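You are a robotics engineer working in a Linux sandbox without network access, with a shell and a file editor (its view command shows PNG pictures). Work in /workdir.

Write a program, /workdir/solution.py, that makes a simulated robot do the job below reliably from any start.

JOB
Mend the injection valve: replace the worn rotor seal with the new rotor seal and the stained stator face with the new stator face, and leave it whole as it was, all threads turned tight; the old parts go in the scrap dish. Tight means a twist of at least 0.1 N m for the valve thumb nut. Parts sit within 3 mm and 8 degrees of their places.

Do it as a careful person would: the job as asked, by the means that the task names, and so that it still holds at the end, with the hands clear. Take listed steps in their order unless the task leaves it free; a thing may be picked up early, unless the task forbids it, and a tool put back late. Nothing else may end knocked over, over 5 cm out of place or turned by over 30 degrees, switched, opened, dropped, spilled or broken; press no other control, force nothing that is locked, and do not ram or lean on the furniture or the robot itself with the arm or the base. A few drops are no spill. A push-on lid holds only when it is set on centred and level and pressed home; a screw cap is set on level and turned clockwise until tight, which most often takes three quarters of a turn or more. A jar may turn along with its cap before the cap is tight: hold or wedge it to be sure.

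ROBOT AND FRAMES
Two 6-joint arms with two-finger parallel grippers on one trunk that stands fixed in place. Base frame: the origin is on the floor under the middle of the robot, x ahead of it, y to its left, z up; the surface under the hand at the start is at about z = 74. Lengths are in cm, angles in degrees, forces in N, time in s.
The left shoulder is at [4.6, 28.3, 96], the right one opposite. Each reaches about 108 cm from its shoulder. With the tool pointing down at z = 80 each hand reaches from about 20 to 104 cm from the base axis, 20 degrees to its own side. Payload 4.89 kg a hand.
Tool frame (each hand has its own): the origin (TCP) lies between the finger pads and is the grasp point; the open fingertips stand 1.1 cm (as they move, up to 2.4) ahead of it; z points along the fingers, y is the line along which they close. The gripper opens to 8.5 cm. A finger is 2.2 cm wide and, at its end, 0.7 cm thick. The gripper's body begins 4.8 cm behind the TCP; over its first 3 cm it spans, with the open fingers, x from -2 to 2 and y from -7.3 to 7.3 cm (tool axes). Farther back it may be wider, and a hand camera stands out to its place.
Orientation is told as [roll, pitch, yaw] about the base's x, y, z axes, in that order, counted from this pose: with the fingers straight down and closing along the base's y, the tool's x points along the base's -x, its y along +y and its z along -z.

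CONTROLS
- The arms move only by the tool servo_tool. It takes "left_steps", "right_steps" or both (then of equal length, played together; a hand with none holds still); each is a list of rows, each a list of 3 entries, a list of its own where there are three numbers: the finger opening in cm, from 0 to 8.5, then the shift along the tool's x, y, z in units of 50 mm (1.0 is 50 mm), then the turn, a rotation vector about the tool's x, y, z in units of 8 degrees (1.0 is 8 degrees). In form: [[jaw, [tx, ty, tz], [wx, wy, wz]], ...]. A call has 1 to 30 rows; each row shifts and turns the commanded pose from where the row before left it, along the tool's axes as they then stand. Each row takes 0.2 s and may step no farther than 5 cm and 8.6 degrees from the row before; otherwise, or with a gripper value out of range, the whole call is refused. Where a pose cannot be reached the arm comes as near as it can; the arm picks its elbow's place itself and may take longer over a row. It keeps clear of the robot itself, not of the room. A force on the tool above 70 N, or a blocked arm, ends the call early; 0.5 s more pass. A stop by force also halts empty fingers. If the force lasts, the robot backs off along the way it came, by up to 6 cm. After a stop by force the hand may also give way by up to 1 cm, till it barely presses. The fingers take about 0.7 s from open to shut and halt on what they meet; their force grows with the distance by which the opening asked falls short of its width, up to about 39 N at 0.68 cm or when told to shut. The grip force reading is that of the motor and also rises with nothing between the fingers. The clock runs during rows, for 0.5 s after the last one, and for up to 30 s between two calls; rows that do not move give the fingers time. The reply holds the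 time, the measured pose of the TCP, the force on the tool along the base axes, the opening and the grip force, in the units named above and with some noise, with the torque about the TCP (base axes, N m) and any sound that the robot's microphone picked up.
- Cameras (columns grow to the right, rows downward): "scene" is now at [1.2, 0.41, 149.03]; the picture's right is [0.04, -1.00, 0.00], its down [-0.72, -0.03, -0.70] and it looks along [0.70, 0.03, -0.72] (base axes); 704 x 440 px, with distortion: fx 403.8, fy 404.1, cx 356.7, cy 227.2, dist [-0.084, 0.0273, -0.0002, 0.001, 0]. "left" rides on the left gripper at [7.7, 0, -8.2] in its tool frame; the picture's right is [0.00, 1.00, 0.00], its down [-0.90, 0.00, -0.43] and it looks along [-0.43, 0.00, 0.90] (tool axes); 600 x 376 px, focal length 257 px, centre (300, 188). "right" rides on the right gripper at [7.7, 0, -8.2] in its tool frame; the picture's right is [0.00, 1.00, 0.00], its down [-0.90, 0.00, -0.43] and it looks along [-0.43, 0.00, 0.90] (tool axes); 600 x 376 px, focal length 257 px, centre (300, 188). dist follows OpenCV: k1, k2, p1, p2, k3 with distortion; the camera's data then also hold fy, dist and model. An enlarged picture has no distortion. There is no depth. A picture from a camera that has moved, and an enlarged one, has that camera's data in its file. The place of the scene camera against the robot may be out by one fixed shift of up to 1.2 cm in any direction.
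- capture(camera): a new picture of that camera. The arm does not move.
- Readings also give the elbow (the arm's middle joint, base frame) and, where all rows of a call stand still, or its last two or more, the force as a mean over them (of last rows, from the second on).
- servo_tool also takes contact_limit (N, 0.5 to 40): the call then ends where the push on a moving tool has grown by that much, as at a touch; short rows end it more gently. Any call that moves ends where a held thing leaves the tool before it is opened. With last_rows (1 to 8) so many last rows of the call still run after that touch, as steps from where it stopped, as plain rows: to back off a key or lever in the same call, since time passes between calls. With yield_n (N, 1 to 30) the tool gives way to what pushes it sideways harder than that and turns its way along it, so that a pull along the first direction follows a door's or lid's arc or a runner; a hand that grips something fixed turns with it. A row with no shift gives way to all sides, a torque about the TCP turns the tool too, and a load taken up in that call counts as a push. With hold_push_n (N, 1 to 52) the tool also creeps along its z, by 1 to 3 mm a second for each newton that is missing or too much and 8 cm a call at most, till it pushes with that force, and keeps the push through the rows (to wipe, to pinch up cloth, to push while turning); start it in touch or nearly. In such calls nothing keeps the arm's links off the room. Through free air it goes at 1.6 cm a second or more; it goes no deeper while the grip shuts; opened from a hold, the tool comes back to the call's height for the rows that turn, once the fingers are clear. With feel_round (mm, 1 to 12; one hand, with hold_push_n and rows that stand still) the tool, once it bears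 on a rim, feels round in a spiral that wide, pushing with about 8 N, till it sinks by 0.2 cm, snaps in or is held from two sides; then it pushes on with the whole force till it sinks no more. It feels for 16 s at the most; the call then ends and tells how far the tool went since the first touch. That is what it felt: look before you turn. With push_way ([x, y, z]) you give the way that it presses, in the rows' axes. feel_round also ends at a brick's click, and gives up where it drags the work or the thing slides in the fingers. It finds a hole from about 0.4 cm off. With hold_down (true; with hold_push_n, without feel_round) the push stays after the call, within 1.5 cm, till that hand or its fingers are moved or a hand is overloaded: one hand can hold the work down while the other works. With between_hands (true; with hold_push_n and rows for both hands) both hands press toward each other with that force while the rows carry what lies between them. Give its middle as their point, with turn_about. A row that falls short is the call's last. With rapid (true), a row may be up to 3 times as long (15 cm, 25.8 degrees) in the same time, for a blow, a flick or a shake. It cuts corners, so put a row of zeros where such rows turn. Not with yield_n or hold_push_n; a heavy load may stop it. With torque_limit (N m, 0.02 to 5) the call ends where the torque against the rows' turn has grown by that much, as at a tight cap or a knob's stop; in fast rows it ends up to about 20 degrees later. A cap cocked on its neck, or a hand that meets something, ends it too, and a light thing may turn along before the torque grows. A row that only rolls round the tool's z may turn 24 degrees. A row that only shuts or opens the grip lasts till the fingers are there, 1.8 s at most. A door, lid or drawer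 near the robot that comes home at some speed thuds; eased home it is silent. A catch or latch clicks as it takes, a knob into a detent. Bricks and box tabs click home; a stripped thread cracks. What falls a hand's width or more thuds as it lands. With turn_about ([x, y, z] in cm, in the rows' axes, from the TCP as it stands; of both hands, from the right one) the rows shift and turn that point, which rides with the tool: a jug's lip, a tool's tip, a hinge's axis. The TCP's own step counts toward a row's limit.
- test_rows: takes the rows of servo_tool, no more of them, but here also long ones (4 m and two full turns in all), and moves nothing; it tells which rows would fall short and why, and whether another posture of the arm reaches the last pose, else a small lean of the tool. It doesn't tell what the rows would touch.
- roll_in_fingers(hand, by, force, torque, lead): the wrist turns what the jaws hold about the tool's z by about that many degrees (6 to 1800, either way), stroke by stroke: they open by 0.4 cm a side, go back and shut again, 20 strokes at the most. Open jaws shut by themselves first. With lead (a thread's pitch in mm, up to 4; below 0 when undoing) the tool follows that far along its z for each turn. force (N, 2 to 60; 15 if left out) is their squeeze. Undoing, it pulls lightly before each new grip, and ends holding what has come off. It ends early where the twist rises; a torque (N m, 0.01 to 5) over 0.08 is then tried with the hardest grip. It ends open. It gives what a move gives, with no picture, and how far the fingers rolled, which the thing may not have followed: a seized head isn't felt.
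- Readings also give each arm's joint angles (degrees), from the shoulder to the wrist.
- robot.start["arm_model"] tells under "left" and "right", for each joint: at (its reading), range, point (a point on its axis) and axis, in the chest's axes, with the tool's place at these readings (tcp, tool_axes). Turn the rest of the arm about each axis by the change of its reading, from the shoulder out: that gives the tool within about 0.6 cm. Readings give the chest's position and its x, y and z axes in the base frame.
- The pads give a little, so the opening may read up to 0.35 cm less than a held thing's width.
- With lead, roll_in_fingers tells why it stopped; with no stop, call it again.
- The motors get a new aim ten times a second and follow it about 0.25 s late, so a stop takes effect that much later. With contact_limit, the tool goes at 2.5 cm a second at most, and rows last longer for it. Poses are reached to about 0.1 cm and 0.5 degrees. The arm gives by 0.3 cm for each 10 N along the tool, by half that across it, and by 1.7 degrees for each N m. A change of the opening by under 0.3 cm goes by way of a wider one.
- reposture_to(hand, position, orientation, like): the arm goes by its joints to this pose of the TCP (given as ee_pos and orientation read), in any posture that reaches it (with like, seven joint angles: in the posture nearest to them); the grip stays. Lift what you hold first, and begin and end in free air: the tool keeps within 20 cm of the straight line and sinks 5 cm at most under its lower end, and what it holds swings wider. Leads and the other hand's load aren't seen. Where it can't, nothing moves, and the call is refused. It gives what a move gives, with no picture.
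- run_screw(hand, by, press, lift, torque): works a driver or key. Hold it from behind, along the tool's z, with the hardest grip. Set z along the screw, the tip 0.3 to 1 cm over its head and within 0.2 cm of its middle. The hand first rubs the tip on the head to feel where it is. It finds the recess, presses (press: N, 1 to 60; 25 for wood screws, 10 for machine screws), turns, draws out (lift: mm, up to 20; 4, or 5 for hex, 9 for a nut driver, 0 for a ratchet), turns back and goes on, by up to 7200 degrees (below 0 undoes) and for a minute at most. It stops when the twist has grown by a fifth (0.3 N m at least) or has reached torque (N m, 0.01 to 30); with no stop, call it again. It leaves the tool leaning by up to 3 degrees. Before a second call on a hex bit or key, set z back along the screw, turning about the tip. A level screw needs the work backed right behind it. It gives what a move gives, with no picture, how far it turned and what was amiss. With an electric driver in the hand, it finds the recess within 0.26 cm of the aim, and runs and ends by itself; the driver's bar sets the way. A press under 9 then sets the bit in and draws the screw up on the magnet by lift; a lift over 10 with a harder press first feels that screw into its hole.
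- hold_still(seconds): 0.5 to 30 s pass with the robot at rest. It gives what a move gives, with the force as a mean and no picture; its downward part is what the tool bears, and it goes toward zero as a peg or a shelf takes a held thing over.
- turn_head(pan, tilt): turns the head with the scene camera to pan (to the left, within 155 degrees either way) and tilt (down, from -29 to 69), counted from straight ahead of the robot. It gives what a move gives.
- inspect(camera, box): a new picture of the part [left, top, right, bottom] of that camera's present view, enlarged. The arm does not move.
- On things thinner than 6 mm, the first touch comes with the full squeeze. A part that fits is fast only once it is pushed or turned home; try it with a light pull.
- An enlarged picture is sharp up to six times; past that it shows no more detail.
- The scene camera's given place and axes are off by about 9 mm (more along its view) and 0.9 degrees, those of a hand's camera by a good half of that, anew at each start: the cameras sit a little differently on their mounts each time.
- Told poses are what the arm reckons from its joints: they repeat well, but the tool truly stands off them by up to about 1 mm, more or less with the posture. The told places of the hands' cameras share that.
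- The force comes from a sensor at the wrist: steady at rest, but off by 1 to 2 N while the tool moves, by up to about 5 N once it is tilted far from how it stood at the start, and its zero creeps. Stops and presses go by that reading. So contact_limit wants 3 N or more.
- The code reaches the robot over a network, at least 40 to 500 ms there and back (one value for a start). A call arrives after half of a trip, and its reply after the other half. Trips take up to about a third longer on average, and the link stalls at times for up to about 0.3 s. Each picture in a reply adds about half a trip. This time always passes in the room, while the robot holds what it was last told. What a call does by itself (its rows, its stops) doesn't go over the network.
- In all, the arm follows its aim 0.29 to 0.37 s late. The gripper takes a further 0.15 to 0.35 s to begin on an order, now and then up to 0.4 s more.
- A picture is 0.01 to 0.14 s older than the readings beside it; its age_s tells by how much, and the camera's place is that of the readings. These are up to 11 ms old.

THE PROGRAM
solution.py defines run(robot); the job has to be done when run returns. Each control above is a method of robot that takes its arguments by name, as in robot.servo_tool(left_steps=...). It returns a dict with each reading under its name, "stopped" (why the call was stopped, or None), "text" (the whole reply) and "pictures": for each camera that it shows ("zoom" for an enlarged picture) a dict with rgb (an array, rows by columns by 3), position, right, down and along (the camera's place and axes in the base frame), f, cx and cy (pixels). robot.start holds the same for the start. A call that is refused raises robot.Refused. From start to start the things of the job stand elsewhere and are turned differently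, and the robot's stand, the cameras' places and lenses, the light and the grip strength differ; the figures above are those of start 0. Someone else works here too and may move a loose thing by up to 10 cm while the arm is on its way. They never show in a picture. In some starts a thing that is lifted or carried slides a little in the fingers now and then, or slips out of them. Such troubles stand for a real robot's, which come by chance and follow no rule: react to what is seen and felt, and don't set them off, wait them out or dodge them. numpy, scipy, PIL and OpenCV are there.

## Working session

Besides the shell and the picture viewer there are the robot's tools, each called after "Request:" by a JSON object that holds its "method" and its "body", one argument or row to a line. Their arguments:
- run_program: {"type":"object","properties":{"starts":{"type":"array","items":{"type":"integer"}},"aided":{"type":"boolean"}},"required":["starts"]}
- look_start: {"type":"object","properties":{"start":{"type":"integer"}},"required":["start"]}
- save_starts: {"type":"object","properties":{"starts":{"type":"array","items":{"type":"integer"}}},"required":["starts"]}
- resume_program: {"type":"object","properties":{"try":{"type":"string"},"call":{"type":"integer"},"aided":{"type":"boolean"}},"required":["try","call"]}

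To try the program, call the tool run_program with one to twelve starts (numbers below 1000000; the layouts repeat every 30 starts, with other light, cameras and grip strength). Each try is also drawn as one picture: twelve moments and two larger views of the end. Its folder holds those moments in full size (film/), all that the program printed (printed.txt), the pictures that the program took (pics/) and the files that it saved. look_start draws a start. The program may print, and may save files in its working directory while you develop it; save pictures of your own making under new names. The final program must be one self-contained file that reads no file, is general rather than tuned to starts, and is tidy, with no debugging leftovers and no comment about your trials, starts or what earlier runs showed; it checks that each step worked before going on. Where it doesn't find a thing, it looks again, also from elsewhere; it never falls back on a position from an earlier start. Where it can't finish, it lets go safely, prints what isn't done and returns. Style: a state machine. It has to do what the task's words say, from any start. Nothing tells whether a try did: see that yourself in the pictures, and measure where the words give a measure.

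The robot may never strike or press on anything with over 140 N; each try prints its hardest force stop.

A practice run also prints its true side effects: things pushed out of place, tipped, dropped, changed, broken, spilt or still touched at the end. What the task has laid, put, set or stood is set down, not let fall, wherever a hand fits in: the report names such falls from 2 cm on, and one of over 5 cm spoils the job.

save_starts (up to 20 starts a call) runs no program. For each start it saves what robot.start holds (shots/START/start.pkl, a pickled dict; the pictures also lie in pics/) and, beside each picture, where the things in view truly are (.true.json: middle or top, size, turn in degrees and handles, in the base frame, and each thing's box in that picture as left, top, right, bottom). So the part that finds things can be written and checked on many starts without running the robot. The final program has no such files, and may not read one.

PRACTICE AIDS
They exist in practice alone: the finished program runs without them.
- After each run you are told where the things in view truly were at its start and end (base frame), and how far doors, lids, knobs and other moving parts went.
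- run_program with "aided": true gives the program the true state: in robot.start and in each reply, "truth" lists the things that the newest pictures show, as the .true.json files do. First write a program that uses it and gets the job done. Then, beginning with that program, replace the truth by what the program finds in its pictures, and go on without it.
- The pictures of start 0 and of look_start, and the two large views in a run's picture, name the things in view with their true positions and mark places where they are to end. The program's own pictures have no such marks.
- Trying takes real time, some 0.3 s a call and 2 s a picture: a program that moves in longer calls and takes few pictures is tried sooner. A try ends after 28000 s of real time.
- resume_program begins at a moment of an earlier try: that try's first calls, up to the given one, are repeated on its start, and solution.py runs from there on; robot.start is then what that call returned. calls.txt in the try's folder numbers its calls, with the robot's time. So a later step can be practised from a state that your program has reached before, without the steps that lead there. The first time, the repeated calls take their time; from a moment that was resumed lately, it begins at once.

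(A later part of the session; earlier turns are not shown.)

View /tmp/m.png

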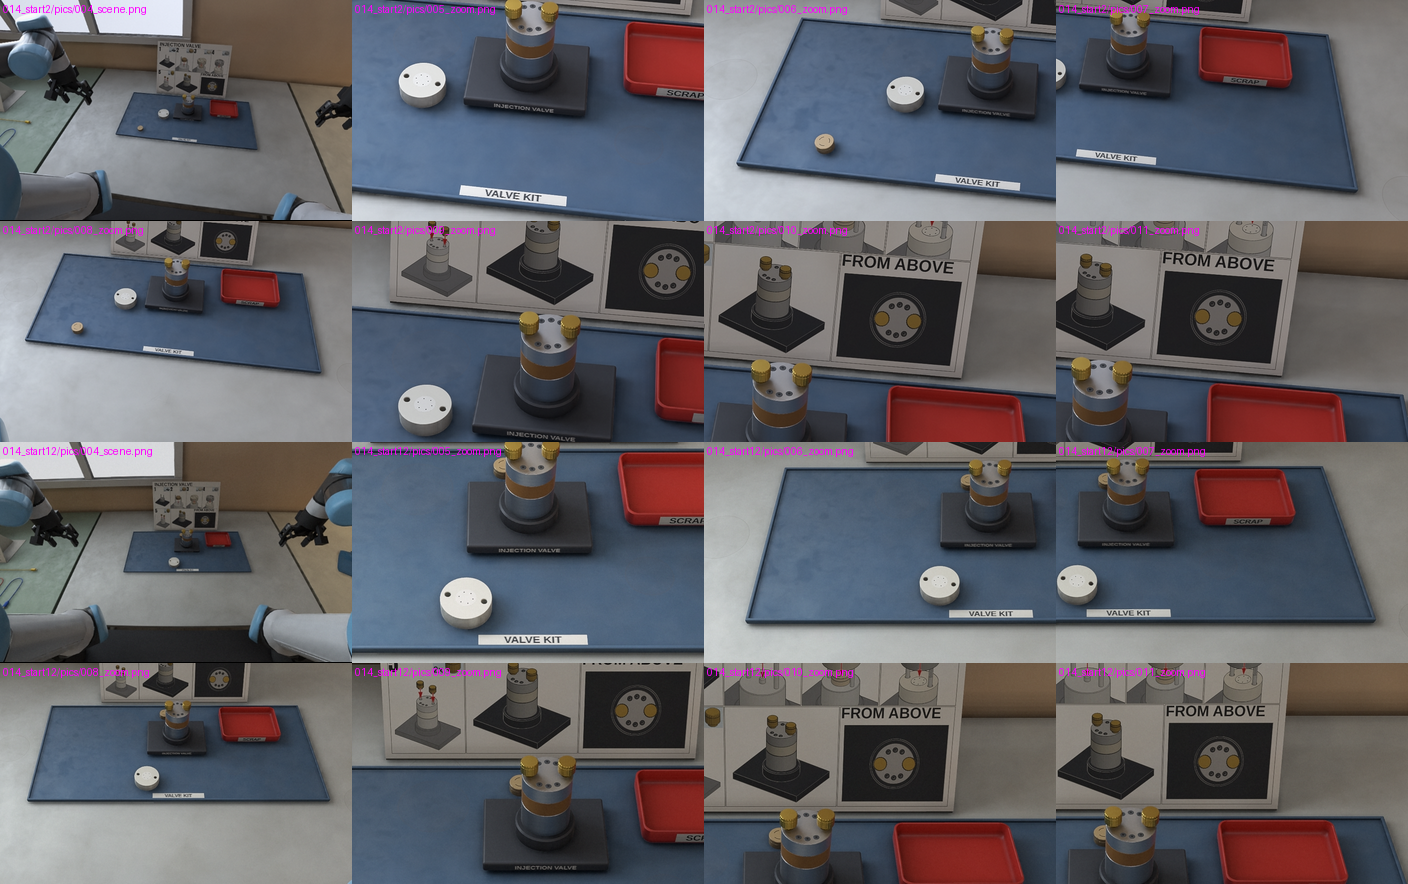

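```bash
cd /workdir; cat build.sh; wc -l src/*; cat src/a_head.py src/b_shapes.py src/b_zdebug.py
```

```text
#!/bin/bash
# ./build.sh [clean]
cd /workdir
if [ "$1" = clean ]; then cat src/*.py | grep -v '#DBG' | python3 -c "
import sys,re
s=sys.stdin.read()
s=re.sub(r'pictured\(((?:self\.)?robot\.\w+\([^()]*\))\)',r'\1',s)
sys.stdout.write(s)" > solution.py; else cat src/*.py > solution.py; fi
python3 -c "import ast;ast.parse(open('solution.py').read())" && wc -l solution.py
   68 src/a_head.py
   83 src/b_shapes.py
   14 src/b_zdebug.py
  296 src/c_vision.py
  242 src/d_arm.py
   53 src/e_room.py
  706 src/f_job.py
 1462 total
"""Mend the injection valve: take it apart, swap rotor seal and stator face, build it up again.

Lengths are in cm, angles in degrees, forces in N, all in the robot's base frame.
"""
from dataclasses import dataclass, field

import cv2
import numpy as np
from scipy.optimize import least_squares
from scipy.spatial.transform import Rotation

UP = np.array([0.0, 0.0, 1.0])


def turn(axis, degrees):
    return Rotation.from_rotvec(np.radians(degrees) * np.asarray(axis, float)).as_matrix()


def heading(degrees):
    """Level unit vector(s) at this angle from the base's x."""
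    a = np.radians(degrees)
    return np.stack([np.cos(a), np.sin(a), np.zeros_like(a)], -1)


def bearing(vector):
    return float(np.degrees(np.arctan2(vector[1], vector[0])))


def wrap(degrees, period=360.0):
    return (degrees + period / 2) % period - period / 2


def at_height(point, z):
    return np.array([point[0], point[1], z], float)


def apart(a, b):
    """Level distance between two points."""
    return float(np.hypot(a[0] - b[0], a[1] - b[1]))


@dataclass
class Pose:
    p: np.ndarray
    R: np.ndarray

    def __matmul__(self, other):
        return Pose(self.p + self.R @ other.p, self.R @ other.R)

    def inverse(self):
        return Pose(-self.R.T @ self.p, self.R.T)

    def place(self, points):
        return self.p + np.asarray(points) @ self.R.T

    @property
    def spin(self):
        return bearing(self.R[:, 0])

    @property
    def tilt(self):
        return float(np.degrees(np.arccos(np.clip(self.R[2, 2], -1, 1))))


def upright(point, spin=0.0):
    return Pose(np.array(point, float), turn(UP, spin))


# ---------------------------------------------------------------- the parts

@dataclass
class Shape:
    """A round part. Its frame is the middle of its top, z up, x through the stud holes."""
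    radius: float
    height: float
    finger_gap: float      # from its foot up to the fingertips that hold it
    colour: tuple          # of its top: log R/G, log B/G, log brightness over the tray's
    spread: tuple          # how far each of these may be out
    circles: list          # x, y, z, radius, kind of edge, weight; the top's rim comes first
    marks: tuple = ()      # angles of the marks that tell how it is turned
    mark_circle: float = 0.0
    mark_size: float = 0.0
    mark_span: float = 0.0
    mark_shade: float = 1.0    # 1 for dark marks, -1 for light ones
    thin_marks: bool = False
    period: float = 360.0

    @property
    def top_radius(self):
        return self.circles[0][3]


EDGE, BEVEL, DARK_SPOT, DARK_ARCS = range(4)


def rim(radius, weight=1.0, kind=EDGE):
    return [(0, 0, 0, radius, kind, weight)]


def dark_circles(angles, distance, radius, weight=1.0):
    return [(*(distance * heading(a)), radius, DARK_SPOT, weight) for a in angles]


STUD_OFFSET = 2.1
PORTS = (60, 90, 120, 240, 270, 300)
PIN_HOLES = dark_circles(range(0, 360, 60), 0.8, 0.06)
HOLES = dict(marks=(0, 180), mark_circle=STUD_OFFSET, mark_size=0.25, mark_span=14, period=180)
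GROOVES = dict(marks=(0, 120, 240), mark_circle=0.8, mark_size=0.2, mark_span=60, thin_marks=True,
               period=120)

STATOR = Shape(2.9, 1.9, 0.35, (-0.03, 0.03, 0.55), (0.12, 0.12, 0.7),
               rim(2.87, 0.5) + dark_circles(PORTS, 2.0, 0.36), PORTS, 2.0, 0.3, 18, period=180)
NEW_FACE = Shape(2.9, 2.0, 0.35, (-0.01, -0.02, 0.8), (0.08, 0.08, 0.5),
                 rim(2.89) + PIN_HOLES + dark_circles((0, 180), STUD_OFFSET, 0.32, 0.3), **HOLES)
OLD_FACE = Shape(2.9, 2.0, 0.35, (0.27, -0.32, 0.05), (0.2, 0.22, 0.6),
                 rim(2.89) + rim(1.18) + PIN_HOLES, **HOLES)
NEW_SEAL = Shape(1.4, 1.3, 0.25, (0.14, -0.24, 0.5), (0.12, 0.16, 0.7),
                 rim(1.35, 0.5, BEVEL) + rim(0.8, 1.5, DARK_ARCS), **GROOVES)
OLD_SEAL = Shape(1.4, 1.3, 0.25, (0.0, 0.02, -0.7), (0.12, 0.12, 0.8), rim(1.37), mark_shade=-1, **GROOVES)
NUT = Shape(1.0, 1.9, 0.45, (0.22, -0.8, 0.2), (0.25, 0.45, 1.2), rim(0.92, 1.0, BEVEL))
NUT_PITCH = 0.1
NUT_THREAD = 0.6       # how far over its seat a nut rests before it is turned

# Heights over the stator's top in the assembled valve.
STUD_TIP = 1.4
BODY_TOP = -3.9
PEG_TIP = -3.1
COLLAR_TOP = -7.0
PLATE_TOP = -9.3
TRAY_FLOOR = -10.9

TABLE_HEIGHT = 74.0
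TRAY_THICKNESS = 0.6
TRAY_SIZE = (70.0, 32.0)
PLATE_SIZE = (15.0, 11.0)
DISH_SIZE = (15.0, 11.0)
DISH_FLOOR = 0.4
DISH_RIM = 2.4


@dataclass
class Part:
    name: str
    shape: Shape
    seat: Pose             # its place in the valve's frame
    where: str             # "valve", "hand", "loose" or "dish"
    pose: Pose = None      # where it was last known to be
    grip: Pose = None      # its pose in the tool's frame while it is held
    bad_yaws: list = field(default_factory=list)    # at which the fingers met something beside it


_LOG = []  #DBG
_TRUTH = {}  #DBG
def log(*a):  #DBG
    with open("log.txt", "a") as f: f.write(" ".join(str(x) for x in a) + "\n")  #DBG
def trace(arm, rows, limits):  #DBG
    r, s = arm.reading, arm.side  #DBG
    extra = [l[:150] for l in r["text"].split("\n") if not l.startswith(("left_", "right_", "chest", "head", "time", "left joints", "right joints"))]  #DBG
    log("    .%s t%.0f n%d %s" % (s[0], r["time"], len(rows), "".join(k[0] + str(v) for k, v in limits.items())), r[s + "_ee_pos"], r[s + "_orientation"], "e", np.round(arm.tool.p - arm.aim.p, 2), "F", r[s + "_contact_force"], "Mz", r[s + "_moment"][2], "w", r[s + "_grip_width"], *extra)  #DBG
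def pictured(r):  #DBG
    for t in r.get("truth", []):  #DBG
        if "centre" in t and ("seal" in t["name"] or "stator" in t["name"] or "nut" in t["name"]):  #DBG
            line = "%s %s %s %s" % (t["name"], t["centre"], t["yaw"], t["tilt"])  #DBG
            if line not in _LOG: _LOG.append(line); log("      TRUE", line)  #DBG
    return r  #DBG
```

```bash
cd /workdir; cat src/c_vision.py
```

```text
# ---------------------------------------------------------------- seeing

class View:
    """A picture with its camera; `fix` corrects the told mount (shift and turn in camera axes)."""

    def __init__(self, picture, fix=None):
        self.picture = picture
        self.image = picture["rgb"].astype(np.float32)
        self.focal = np.array([picture["f"], picture.get("fy", picture["f"])], float)
        self.middle = np.array([picture["cx"], picture["cy"]], float)
        self.dist = np.array(picture.get("dist", np.zeros(5)), float)
        self.correct(np.zeros(6) if fix is None else fix)

    def correct(self, fix):
        told = np.array([self.picture[k] for k in ("right", "down", "along")], float)
        self.eye = np.array(self.picture["position"], float) + fix[:3] @ told
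        self.axes = Rotation.from_rotvec(fix[3:]).as_matrix() @ told

    def project(self, points):
        local = (points - self.eye) @ self.axes.T
        flat = local[..., :2] / np.maximum(local[..., 2:], 1e-3)
        if self.dist.any():
            r2 = np.minimum((flat ** 2).sum(-1, keepdims=True), 2.0)
            flat = flat * (1 + r2 * (self.dist[0] + r2 * self.dist[1]))
        return flat * self.focal + self.middle

    def rays(self, pixels):
        flat = (np.asarray(pixels, float) - self.middle) / self.focal
        if self.dist.any():
            bent = flat
            for _ in range(5):
                r2 = (flat ** 2).sum(-1, keepdims=True)
                flat = bent / (1 + r2 * (self.dist[0] + r2 * self.dist[1]))
        return np.concatenate([flat, np.ones(flat.shape[:-1] + (1,))], -1) @ self.axes

    def on_level(self, pixels, z):
        rays = self.rays(pixels)
        return self.eye + rays * (z - self.eye[2]) / rays[..., 2:]

    def shows(self, points, margin=2):
        pixels = self.project(points)
        size = np.array(self.image.shape[1::-1])
        return ((pixels > margin) & (pixels < size - margin)).all(-1)

    def colours(self, points):
        """Colours at a two-dimensional array of points."""
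        pixels = (self.project(points) - 0.5).astype(np.float32)
        return cv2.remap(self.image, pixels[..., 0], pixels[..., 1], cv2.INTER_LINEAR,
                         borderMode=cv2.BORDER_REPLICATE)

    def pixel_size(self, point):
        return float(np.linalg.norm(point - self.eye) / self.focal[0])

    def flattened(self, plane, half, step):
        """The picture redrawn on the xy plane of a pose, and the point of each new pixel."""
        half = np.broadcast_to(half, 2)
        x, y = np.meshgrid(*(np.arange(-h, h + step / 2, step) for h in half))
        points = plane.place(np.stack([x, y, np.zeros_like(x)], -1))
        return self.colours(points), points


def tones(image):
    """Log R/G, log B/G and log G of each pixel."""
    logs = np.log(image + 2)
    return np.stack([logs[..., 0] - logs[..., 1], logs[..., 2] - logs[..., 1], logs[..., 1]], -1)


def is_blue(image):
    tone = tones(image)
    return (tone[..., 0] < -0.11) & (tone[..., 1] > 0.1) & (image[..., 2] > 25)


def is_red(image):
    return (tones(image)[..., 0] > 0.55) & (image[..., 0] > 1.7 * image[..., 2]) & (image[..., 0] > 35)


def likeness(view, image, shape):
    """How well, from 0 to 1, each pixel of an image taken from the view has the shape's colour."""
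    blue = view.image[::4, ::4][is_blue(view.image[::4, ::4])]
    tone = tones(image) - [0, 0, np.log(np.median(blue[:, 1]) if len(blue) > 200 else 90.0)]
    return np.exp(-0.5 * (((tone - shape.colour) / shape.spread) ** 4).sum(-1)).astype(np.float32)


def top_likeness(view, shape, pose):
    radii = shape.top_radius * np.linspace(0.45, 0.9, 6)
    points = pose.place(radii[:, None, None] * heading(np.arange(0, 360, 6.0)))
    return float(likeness(view, view.colours(points), shape).mean())


def disc_mean(image, radius):
    disc = cv2.getStructuringElement(cv2.MORPH_ELLIPSE, (2 * int(radius) + 1,) * 2).astype(np.float32)
    return cv2.filter2D(image, -1, disc / disc.sum())


def outline(view, mask, z):
    """Middle, direction of the long side and size of the rectangle round a mask, at height z."""
    hull = cv2.convexHull(cv2.findNonZero(mask.astype(np.uint8)))[:, 0] + 0.5
    middle, size, angle = cv2.minAreaRect(view.on_level(hull, z)[:, :2].astype(np.float32))
    angle += 90 * (size[0] < size[1])
    return upright(at_height(middle, z), angle % 180), np.array(sorted(size, reverse=True))


def patches(mask, least):
    """The connected patches of a mask with at least so many pixels, largest first."""
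    mask = cv2.morphologyEx(mask.astype(np.uint8), cv2.MORPH_OPEN, np.ones((3, 3), np.uint8))
    _, labels, stats, _ = cv2.connectedComponentsWithStats(mask)
    areas = stats[1:, cv2.CC_STAT_AREA]
    return [labels == k + 1 for k in np.argsort(-areas) if areas[k] >= least]


def ring_scores(image, radius):
    """For each pixel, the share of a circle round it (radius in pixels) that lies on an edge."""
    smooth = cv2.GaussianBlur(np.sqrt(image + 8), (0, 0), 1.0)
    gx = cv2.Sobel(smooth, cv2.CV_32F, 1, 0, scale=1 / 8)
    gy = cv2.Sobel(smooth, cv2.CV_32F, 0, 1, scale=1 / 8)
    power = (gx * gx + gy * gy).mean(2) + 0.09 ** 2
    n = int(radius + 3)
    x, y = np.meshgrid(np.arange(-n, n + 1.0), np.arange(-n, n + 1.0))
    ring = np.exp(-0.5 * ((np.hypot(x, y) - radius) / 0.8) ** 2)
    ring /= ring.sum()
    twice = 2 * np.arctan2(y, x)
    return (cv2.filter2D((gx * gx - gy * gy).mean(2) / power, -1, ring * np.cos(twice))
            + cv2.filter2D((2 * gx * gy).mean(2) / power, -1, ring * np.sin(twice)))


def peaks(scores, spacing, count):
    scores = scores.copy()
    for _ in range(count):
        row, column = np.unravel_index(scores.argmax(), scores.shape)
        yield (row, column), float(scores[row, column])
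        cv2.circle(scores, (int(column), int(row)), int(spacing), -9.0, -1)


def read_spin(view, shape, pose):
    """The pose turned so that the shape's dark marks fall on dark places, and how dark they are."""
    if not shape.marks:
        return pose, 0.0
    angles = np.arange(0, 360, 2.0)
    radii = shape.mark_circle + shape.mark_size * np.linspace(-0.7, 0.7, 11)
    points = pose.place(radii[:, None, None] * heading(angles))
    light = shape.mark_shade * np.log(view.colours(points).mean(2) + 5)
    if shape.thin_marks:
        dark = np.minimum(light[0], light[-1]) - cv2.blur(light, (1, 3)).min(0)
    else:
        wide = np.tile(light.mean(0), (1, 3))
        dark = (cv2.morphologyEx(wide, cv2.MORPH_CLOSE, np.ones((1, 45), np.uint8)) - wide)[0, 180:360]
    dark = np.clip(dark, -0.1, 0.5)
    pattern = np.zeros(180)
    for mark in shape.marks:
        pattern[np.abs(wrap(angles - mark)) <= shape.mark_span / 2] = 1
    pattern = pattern / pattern.sum() - (1 - pattern) / (1 - pattern).sum()
    match = np.array([dark @ np.roll(pattern, k) for k in range(int(shape.period / 2))])
    k = int(match.argmax())
    before, after = match[k - 1], match[(k + 1) % len(match)]
    k += 0.5 * (after - before) / max(2 * match[k] - before - after, 1e-6)
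    return Pose(pose.p, pose.R @ turn(UP, wrap(2 * k, shape.period))), float(match.max())


def find_edges(view, shape, pose, reach):
    """Pixels of the edges nearest to the shape's circles, with the circle of each."""
    pixels, owners, asked = [], [], 0
    blur = max(view.pixel_size(pose.p), 0.012)
    for circle in shape.circles:
        x, y, z, radius, kind, _ = circle
        span = min(reach, 0.6 * radius) + blur
        offsets = np.linspace(-span, span, 33)
        count = int(np.clip(40 * np.sqrt(radius), 16, 72))
        outward = heading(np.arange(3 * count) * 120.0 / count)
        grid = [x, y, z] + outward[:, None] * (radius + offsets)[None, :, None]
        strip = view.colours(pose.place(grid)).reshape(count, 3, 33, 3).mean(1)
        strip = cv2.GaussianBlur(np.sqrt(strip + 8), (0, 0), sigmaX=blur * 16 / span, sigmaY=0.01)
        slope = np.gradient(strip, axis=1) * 16 / span * blur
        if kind == DARK_SPOT:
            strength = slope.mean(2)
        elif kind == DARK_ARCS:
            strength = np.gradient(slope.mean(2), axis=1) * 32 / span * blur
            strength[np.abs(wrap(np.arange(count) * 360 / count, shape.period)) > 0.4 * shape.mark_span] = 0
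        else:
            strength = np.sqrt((slope ** 2).mean(2))
        crest = (strength[:, 1:-1] >= strength[:, :-2]) & (strength[:, 1:-1] > strength[:, 2:])
        liked = crest * strength[:, 1:-1] * np.exp(-(offsets[1:-1] / span) ** 2)
        if kind == BEVEL and reach < 0.1:
            liked = (liked > np.maximum(0.25, 0.15 * liked.max(1, keepdims=True))) * (2 - offsets[1:-1] / span)
        best, rows = liked.argmax(1) + 1, np.arange(count)
        a, b, c = (strength[rows, best + k] for k in (-1, 0, 1))
        shift = offsets[best] + span / 16 * 0.5 * (c - a) / np.maximum(2 * b - a - c, 1e-6)
        points = pose.place([x, y, z] + outward[1::3] * (radius + shift)[:, None])
        good = (liked.max(1) > 0.13) & view.shows(points)
        pixels.append(view.project(points[good]))
        owners.append(np.tile(circle, (good.sum(), 1)))
        asked += count * (0.4 if kind == DARK_ARCS else 1)
    return np.concatenate(pixels), np.concatenate(owners), asked


def edge_misses(view, pixels, owners, pose):
    """How far each edge pixel lies from its circle, in the circle's plane."""
    eye, rays = (view.eye - pose.p) @ pose.R, view.rays(pixels) @ pose.R
    points = eye + rays * ((owners[:, 2] - eye[2]) / rays[:, 2])[:, None]
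    return np.linalg.norm(points[:, :2] - owners[:, :2], axis=1) - owners[:, 3]


def nudged(pose, change):
    return Pose(pose.p + change[:3], Rotation.from_rotvec(change[3:] / 3).as_matrix() @ pose.R)


def fit_shape(view, shape, pose, freedoms):
    """Fit the shape's circles to the picture, moving it along the given six-vectors only.

    Returns the pose and the share of its circles that was seen.
    """
    freedoms = np.array(freedoms, float)
    grain = max(0.6 * view.pixel_size(pose.p), 0.012)
    share = 0.0
    for reach in (0.25, 0.14, 0.07, 0.05):
        pixels, owners, asked = find_edges(view, shape, pose, reach)
        if len(pixels) < 12:
            return pose, 0.0

        def misses(x, start=pose):
            miss = edge_misses(view, pixels, owners, nudged(start, x @ freedoms))
            return np.concatenate([miss * owners[:, 5], 0.02 * x])

        fit = least_squares(misses, np.zeros(len(freedoms)), loss="cauchy",
                            f_scale=max(grain, reach / 6), max_nfev=25)
        pose = nudged(pose, fit.x @ freedoms)
        share = np.sum(np.abs(edge_misses(view, pixels, owners, pose)) < 2.5 * grain) / asked
    return pose, float(share)


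SLIDE = np.eye(6)[[0, 1, 5]]
LEVEL = np.eye(6)[[0, 1, 2, 5]]
LOOSE = np.eye(6)


def spot(view, shape, guess, half, rises=(0.0,), freedoms=SLIDE):
    """Search round a guessed pose, in its plane and at some rises over it, for the shape's top.

    Returns (pose, share seen, darkness of the marks) of the likeliest places, best first.
    """
    step = max(shape.top_radius / 30, 0.04, 0.8 * view.pixel_size(guess.p))
    border = int(shape.top_radius / step)
    found = []
    for rise in rises:
        plane = Pose(guess.p + rise * guess.R[:, 2], guess.R)
        image, points = view.flattened(plane, np.add(half, shape.top_radius), step)
        inner = np.s_[border:-border, border:-border]
        scores = ring_scores(image, shape.top_radius / step)[inner]
        scores[~view.shows(points[inner])] = -1
        for pixel, score in peaks(scores, 0.3 * border, 4):
            pose, dark = read_spin(view, shape, Pose(points[inner][pixel], guess.R))
            found.append((score + dark, pose))
    fits = []
    for _, pose in sorted(found, key=lambda item: -item[0])[:3]:
        pose, share = fit_shape(view, shape, pose, freedoms)
        turned, dark = read_spin(view, shape, pose)
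        fits.append((turned if shape.thin_marks else pose, share, dark))
    return sorted(fits, key=lambda fit: -(fit[1] + fit[2]))


def sightings(view, shape, area, half, allowed):
    """Rough places of a loose part within a level area, as (score, point), best first."""
    step = 0.14
    image, points = view.flattened(area, half, step)
    like = likeness(view, image, shape)
    radius = shape.radius / step
    inside = disc_mean(like, 0.9 * radius)
    around = (disc_mean(like, 2.2 * radius) * 2.2 ** 2 - disc_mean(like, 1.6 * radius) * 1.6 ** 2) / 2.28
    ring = ring_scores(image, shape.top_radius / step)
    scores = inside - 0.7 * np.clip(around, 0, 1) + ring * np.minimum(1, 3 * inside)
    scores[~(view.shows(points) & allowed(points))] = -1
    return [(score, points[pixel]) for pixel, score in peaks(scores, 2 * radius, 3) if score > 0.55]


def calibrate(sights, shape, z):
    """The camera's true mount, the pose of a level shape at height z and the typical miss.

    Each sight is a view, the shape's pose in it, and the edges found there.
    """
    poses = [pose for _, pose, _, _ in sights]
    start = upright(at_height(np.mean([pose.p for pose in poses], 0), z), poses[0].spin)

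    def misses(x):
        parts = [0.01 * x[:3], 1.0 * x[3:6]]
        for view, seen, pixels, owners in sights:
            view.correct(x[:6])
            half_turn = upright([0, 0, 0], shape.period * round((seen.spin - start.spin) / shape.period))
            parts.append(edge_misses(view, pixels, owners, nudged(start, x[6:] @ SLIDE) @ half_turn) * owners[:, 5])
        return np.concatenate(parts)

    x = np.zeros(9)
    for scale in (1.0, 0.1, 0.02):
        fit = least_squares(misses, x, loss="cauchy", f_scale=scale, x_scale=[1] * 3 + [0.05] * 3 + [1] * 3)
        x = fit.x
    return x[:6], nudged(start, x[6:] @ SLIDE), float(np.median(np.abs(fit.fun)))
```

```bash
cd /workdir; cat src/d_arm.py src/e_room.py
```

```text
# ---------------------------------------------------------------- the arms

class Setback(Exception):
    """A step did not work; the state machine decides what to do about it."""


class Dropped(Setback):
    """The held part has left the fingers."""


class Hopeless(Exception):
    """The job cannot be finished."""


FINGERS_DOWN = np.diag([-1.0, 1.0, -1.0])
STILL = [0.0, 0.0, 0.0]
WRIST_RANGE = 160.0
OPEN = 8.5


def tool_down(point, yaw):
    return Pose(np.array(point, float), turn(UP, yaw) @ FINGERS_DOWN)


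def yaw_of(tool):
    return bearing(tool.R[:, 1]) - 90


def raised(pose, height):
    return Pose(pose.p + height * UP, pose.R)


def fingertip(opening):
    """How far the fingertips stand ahead of the TCP; they swing on links as they close."""
    return 5.715 * np.sqrt(1 - (opening / 11.43 - 0.092) ** 2) - 3.24


def between(a, b, share):
    lean = Rotation.from_matrix(a.R.T @ b.R).as_rotvec()
    return Pose(a.p + share * (b.p - a.p), a.R @ Rotation.from_rotvec(share * lean).as_matrix())


def angle_between(a, b):
    return float(np.degrees(Rotation.from_matrix(a.R.T @ b.R).magnitude()))


class Arm:
    """One arm with its gripper and hand camera."""

    def __init__(self, robot, side):
        self.robot, self.side, self.reading = robot, side, robot.start
        self.aim = self.tool            # the commanded pose, from which rows count
        self.jaw = OPEN
        self.load = None                # the part in the fingers
        self.fix = np.zeros(6)          # correction of the camera's mount
        self.valve = None               # the valve's pose as this arm reckons it
        self.lens = robot.start["pictures"][side]
        self.mount = self.tool.inverse() @ self.camera_of(self.lens)
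        self.parked = False
        self.read_model(robot.start)

    def read_model(self, start):
        model = start["arm_model"][self.side]
        chest = Pose(np.array(start["chest position"]), np.array(start["chest axes"]).T)
        points, tcp = chest.place(model["point"]), chest.place(model["tcp"])
        across = chest.R @ model["axis"][1]
        upper, fore, hand = (v - (v @ across) * across for v in
                             (points[3] - points[1], points[4] - points[3], tcp - points[4]))
        self.base = points[0]
        self.length = np.linalg.norm(upper) + np.linalg.norm(fore) - 0.4
        self.hand_ahead, self.hand_drop = np.hypot(*hand[:2]), -hand[2]
        self.offset = (tcp - self.base) @ heading(bearing(hand) + 90)

    def plane(self, point):
        """Direction of the arm's upright plane when the tool points down at this place."""
        return bearing(point - self.base) - np.degrees(np.arcsin(self.offset / apart(point, self.base)))

    def ceiling(self, point):
        """Greatest height that the TCP reaches here."""
        out = np.sqrt(apart(point, self.base) ** 2 - self.offset ** 2) - self.hand_ahead
        return self.base[2] - self.hand_drop + np.sqrt(self.length ** 2 - out ** 2) if out < self.length else 0.0

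    def wrist(self, tool):
        return wrap(yaw_of(tool) - self.plane(tool.p))

    def reaches(self, tool):
        return tool.p[2] <= self.ceiling(tool.p) and abs(self.wrist(tool)) <= WRIST_RANGE

    def within_reach(self, point):
        """The point, drawn toward the shoulder as far as needed."""
        point = np.array(point, float)
        while point[2] > self.ceiling(point):
            point -= 0.5 * heading(bearing(point - self.base))
        return point

    # readings

    def read(self, name):
        return np.array(self.reading[f"{self.side}_{name}"], float)

    @property
    def tool(self):
        turned = Rotation.from_euler("xyz", self.read("orientation"), degrees=True).as_matrix()
        return Pose(self.read("ee_pos"), turned @ FINGERS_DOWN)

    @property
    def opening(self):
        return float(self.read("grip_width"))

    @property
    def force(self):
        return self.read("contact_force")

    def steady_twist(self):
        """The moment about the vertical, as a mean of some readings at rest."""
        twists = [self.read("moment")[2]]
        for _ in range(2):
            self.reading = self.robot.hold_still(seconds=0.5)
            twists.append(self.read("moment")[2])
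        return float(np.mean(twists))

    # moving

    def play(self, rows, **limits):
        """Run rows; True if they were stopped early."""
        self.parked = False
        for first in range(0, len(rows), 30):
            self.reading = self.robot.servo_tool(**{f"{self.side}_steps": rows[first:first + 30]}, **limits)
            trace(self, rows[first:first + 30], limits)  #DBG
            stopped = self.reading["stopped"]
            if stopped or "out of reach" in self.reading["text"]:
                self.aim = self.tool
                stopped = stopped or "out of reach"
            if self.load and self.opening < 2 * self.load.shape.radius - 0.8:
                self.aim = self.tool
                raise Dropped(f"the {self.load.name} slipped out")
            if stopped:
                return True
        return False

    def rows_to(self, goal, step):
        start = self.aim
        swing = self.wrist(goal) + self.plane(goal.p) - self.wrist(start) - self.plane(start.p)
        unswung = Pose(goal.p, turn(UP, -swing) @ goal.R)
        count = int(max(np.linalg.norm(goal.p - start.p) / step,
                        (abs(swing) + angle_between(start, unswung)) / 8.3)) + 1
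        rows = []
        for k in range(1, count + 1):
            pose = between(start, unswung, k / count)
            pose.R = turn(UP, swing * k / count) @ pose.R
            change = self.aim.inverse() @ pose
            rows.append([self.jaw, list(change.p / 5),
                         list(Rotation.from_matrix(change.R).as_rotvec(degrees=True) / 8)])
            self.aim = pose
        return rows

    def roll_rows(self, degrees, step=23.5):
        """Rows that roll the tool about its z; seen from above, positive is clockwise."""
        count = int(abs(degrees) / step) + 1
        self.aim = Pose(self.aim.p, self.aim.R @ turn(UP, degrees))
        return [[self.jaw, STILL, [0.0, 0.0, degrees / count / 8]]] * count

    def jaw_rows(self, opening, count=1):
        self.jaw = float(np.clip(opening, 0, OPEN))
        return [[self.jaw, STILL, STILL]] * count

    def move(self, goal, step=3.0):
        """A straight move through free air."""
        if self.play(self.rows_to(goal, step)):
            raise Setback(f"the {self.side} arm was stopped: {self.reading['stopped'] or 'out of reach'}")
        far = np.linalg.norm(self.tool.p - self.aim.p) > 0.4 or angle_between(self.tool, self.aim) > 1.5
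        self.aim = between(self.aim, self.tool, 0.7 if far else 0.25)

    def feel(self, goal, limit, step=0.5):
        """A straight move that ends at a touch; True if it touched."""
        return self.play(self.rows_to(goal, step), contact_limit=limit)

    def settle(self, goal, tolerance=0.04):
        """Come to the pose as exactly as the arm can."""
        self.move(goal, 1.5)
        for _ in range(5):
            if apart(self.tool.p, goal.p) < tolerance and angle_between(self.tool, goal) < 0.5:
                break
            self.aim = between(self.aim, self.tool, 0.4)
            self.move(goal)

    def travel(self, goal, height, opening=None):
        """Up to a safe height, across, and down to the goal."""
        here = self.aim
        out = at_height(here.p, max(here.p[2], min(height, self.ceiling(here.p))))
        over = at_height(goal.p, max(goal.p[2], min(height, self.ceiling(goal.p))))
        if out[2] - here.p[2] > 0.3:
            self.move(Pose(out, here.R))
        if opening is not None:
            self.jaw = float(min(opening, OPEN))
        swing = self.wrist(goal) - self.wrist(here)
        spare = abs(swing) - 8 * apart(out, over) / 3
        if spare > 20 and here.R[2, 2] < -0.99:
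            self.play(self.roll_rows(-np.sign(swing) * spare))
        self.move(Pose(over, goal.R))
        if over[2] - goal.p[2] > 0.05:
            self.move(goal)

    def set_jaw(self, opening):
        self.play(self.jaw_rows(opening))

    def let_go(self, slack=1.0):
        opening = self.opening + slack
        self.load = None
        self.set_jaw(opening)

    # looking

    @staticmethod
    def camera_of(picture):
        return Pose(np.array(picture["position"], float),
                    np.array([picture[k] for k in ("right", "down", "along")], float).T)

    def capture(self):
        return View(pictured(self.robot.capture(camera=self.side))["pictures"][self.side], self.fix)

    def zoom(self, point, half):
        """An enlarged view of the surroundings of a point."""
        camera = self.tool @ self.mount
        now = dict(self.lens, position=camera.p, **dict(zip(("right", "down", "along"), camera.R.T)))
        return enlarged(self.robot, self.side, View(now, self.fix), point, half, self.fix)

    def tool_in(self, view):
        return self.camera_of(view.picture) @ self.mount.inverse()


def enlarged(robot, camera, whole, point, half, fix=None):
    """Enlarge the part of a camera's whole view that shows a disc round the point."""
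    pixels = whole.project(point + half * heading(np.arange(0, 360, 30.0)))
    size = np.array(whole.image.shape[1::-1], float)
    low, high = pixels.min(0), pixels.max(0)
    extent = size * np.clip(((high - low) / size).max(), 0.2, 1.0)
    corner = np.clip((low + high - extent) / 2, 0, size - extent)
    box = [int(v) for v in (*corner, *(corner + extent))]
    return View(pictured(robot.inspect(camera=camera, box=box))["pictures"]["zoom"], fix)


# ---------------------------------------------------------------- room to move

ROOMY = 1.2


@dataclass
class Block:
    """An upright obstacle: a rectangle with rounded corners (a disc if it has no size) and its top."""
    pose: Pose
    top: float
    half: tuple = (0.0, 0.0)
    rounding: float = 0.0

    def level_distance(self, points):
        outside = np.abs(((points - self.pose.p) @ self.pose.R)[..., :2]) - self.half
        return (np.linalg.norm(np.maximum(outside, 0), axis=-1) + np.minimum(outside.max(-1), 0)
                - self.rounding)

    def distance(self, points):
        """Distance to it; room overhead counts three times, since heights are well known."""
        return np.maximum(self.level_distance(points), 3 * (points[..., 2] - self.top))


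def walls(pose, size, thickness, top):
    x, y = (np.array(size) - thickness) / 2
    return ([Block(pose @ upright([s * x, 0, 0]), top, (thickness / 2, y)) for s in (-1, 1)]
            + [Block(pose @ upright([0, s * y, 0]), top, (x, thickness / 2)) for s in (-1, 1)])


def hand_points(opening):
    """Points on the underside of the hand, in the tool's frame."""
    tip, inner = fingertip(opening), opening / 2
    boxes = [(-1.1, 1.1, inner, inner + 0.75, tip),                 # pads
             (-1.1, 1.1, inner, inner + 1.3, tip - 0.5),            # fingers
             (-1.9, 1.9, inner, inner + 3.1, tip - 3.4),            # links
             (-1.5, 1.5, inner, inner / 2 + 5.0, tip - 4.2),
             (-1.5, 1.5, inner, 7.0, -5.0),
             (-2.0, 2.0, 0.0, 4.2, -4.6),                           # palm
             (-3.8, 3.8, 0.0, 3.8, -8.2),                           # body
             (-5.6, -3.5, 0.0, 1.8, -7.5),                          # plug
             (3.8, 9.6, 0.0, 1.5, -6.6)]                            # camera
    return np.array([(x, side * y, z) for x0, x1, y0, y1, z in boxes for side in (-1, 1)
                     for x in np.linspace(x0, x1, int((x1 - x0) / 0.5) + 2)
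                     for y in np.linspace(y0, y1, int(abs(y1 - y0) / 0.5) + 2)])


def clearance(tool, hand, blocks):
    """The least room round the hand's points at this pose, counted up to ROOMY."""
    points = tool.place(hand)
    return min([ROOMY] + [float(block.distance(points).min()) for block in blocks
                          if block.level_distance(tool.p) < 12])
```

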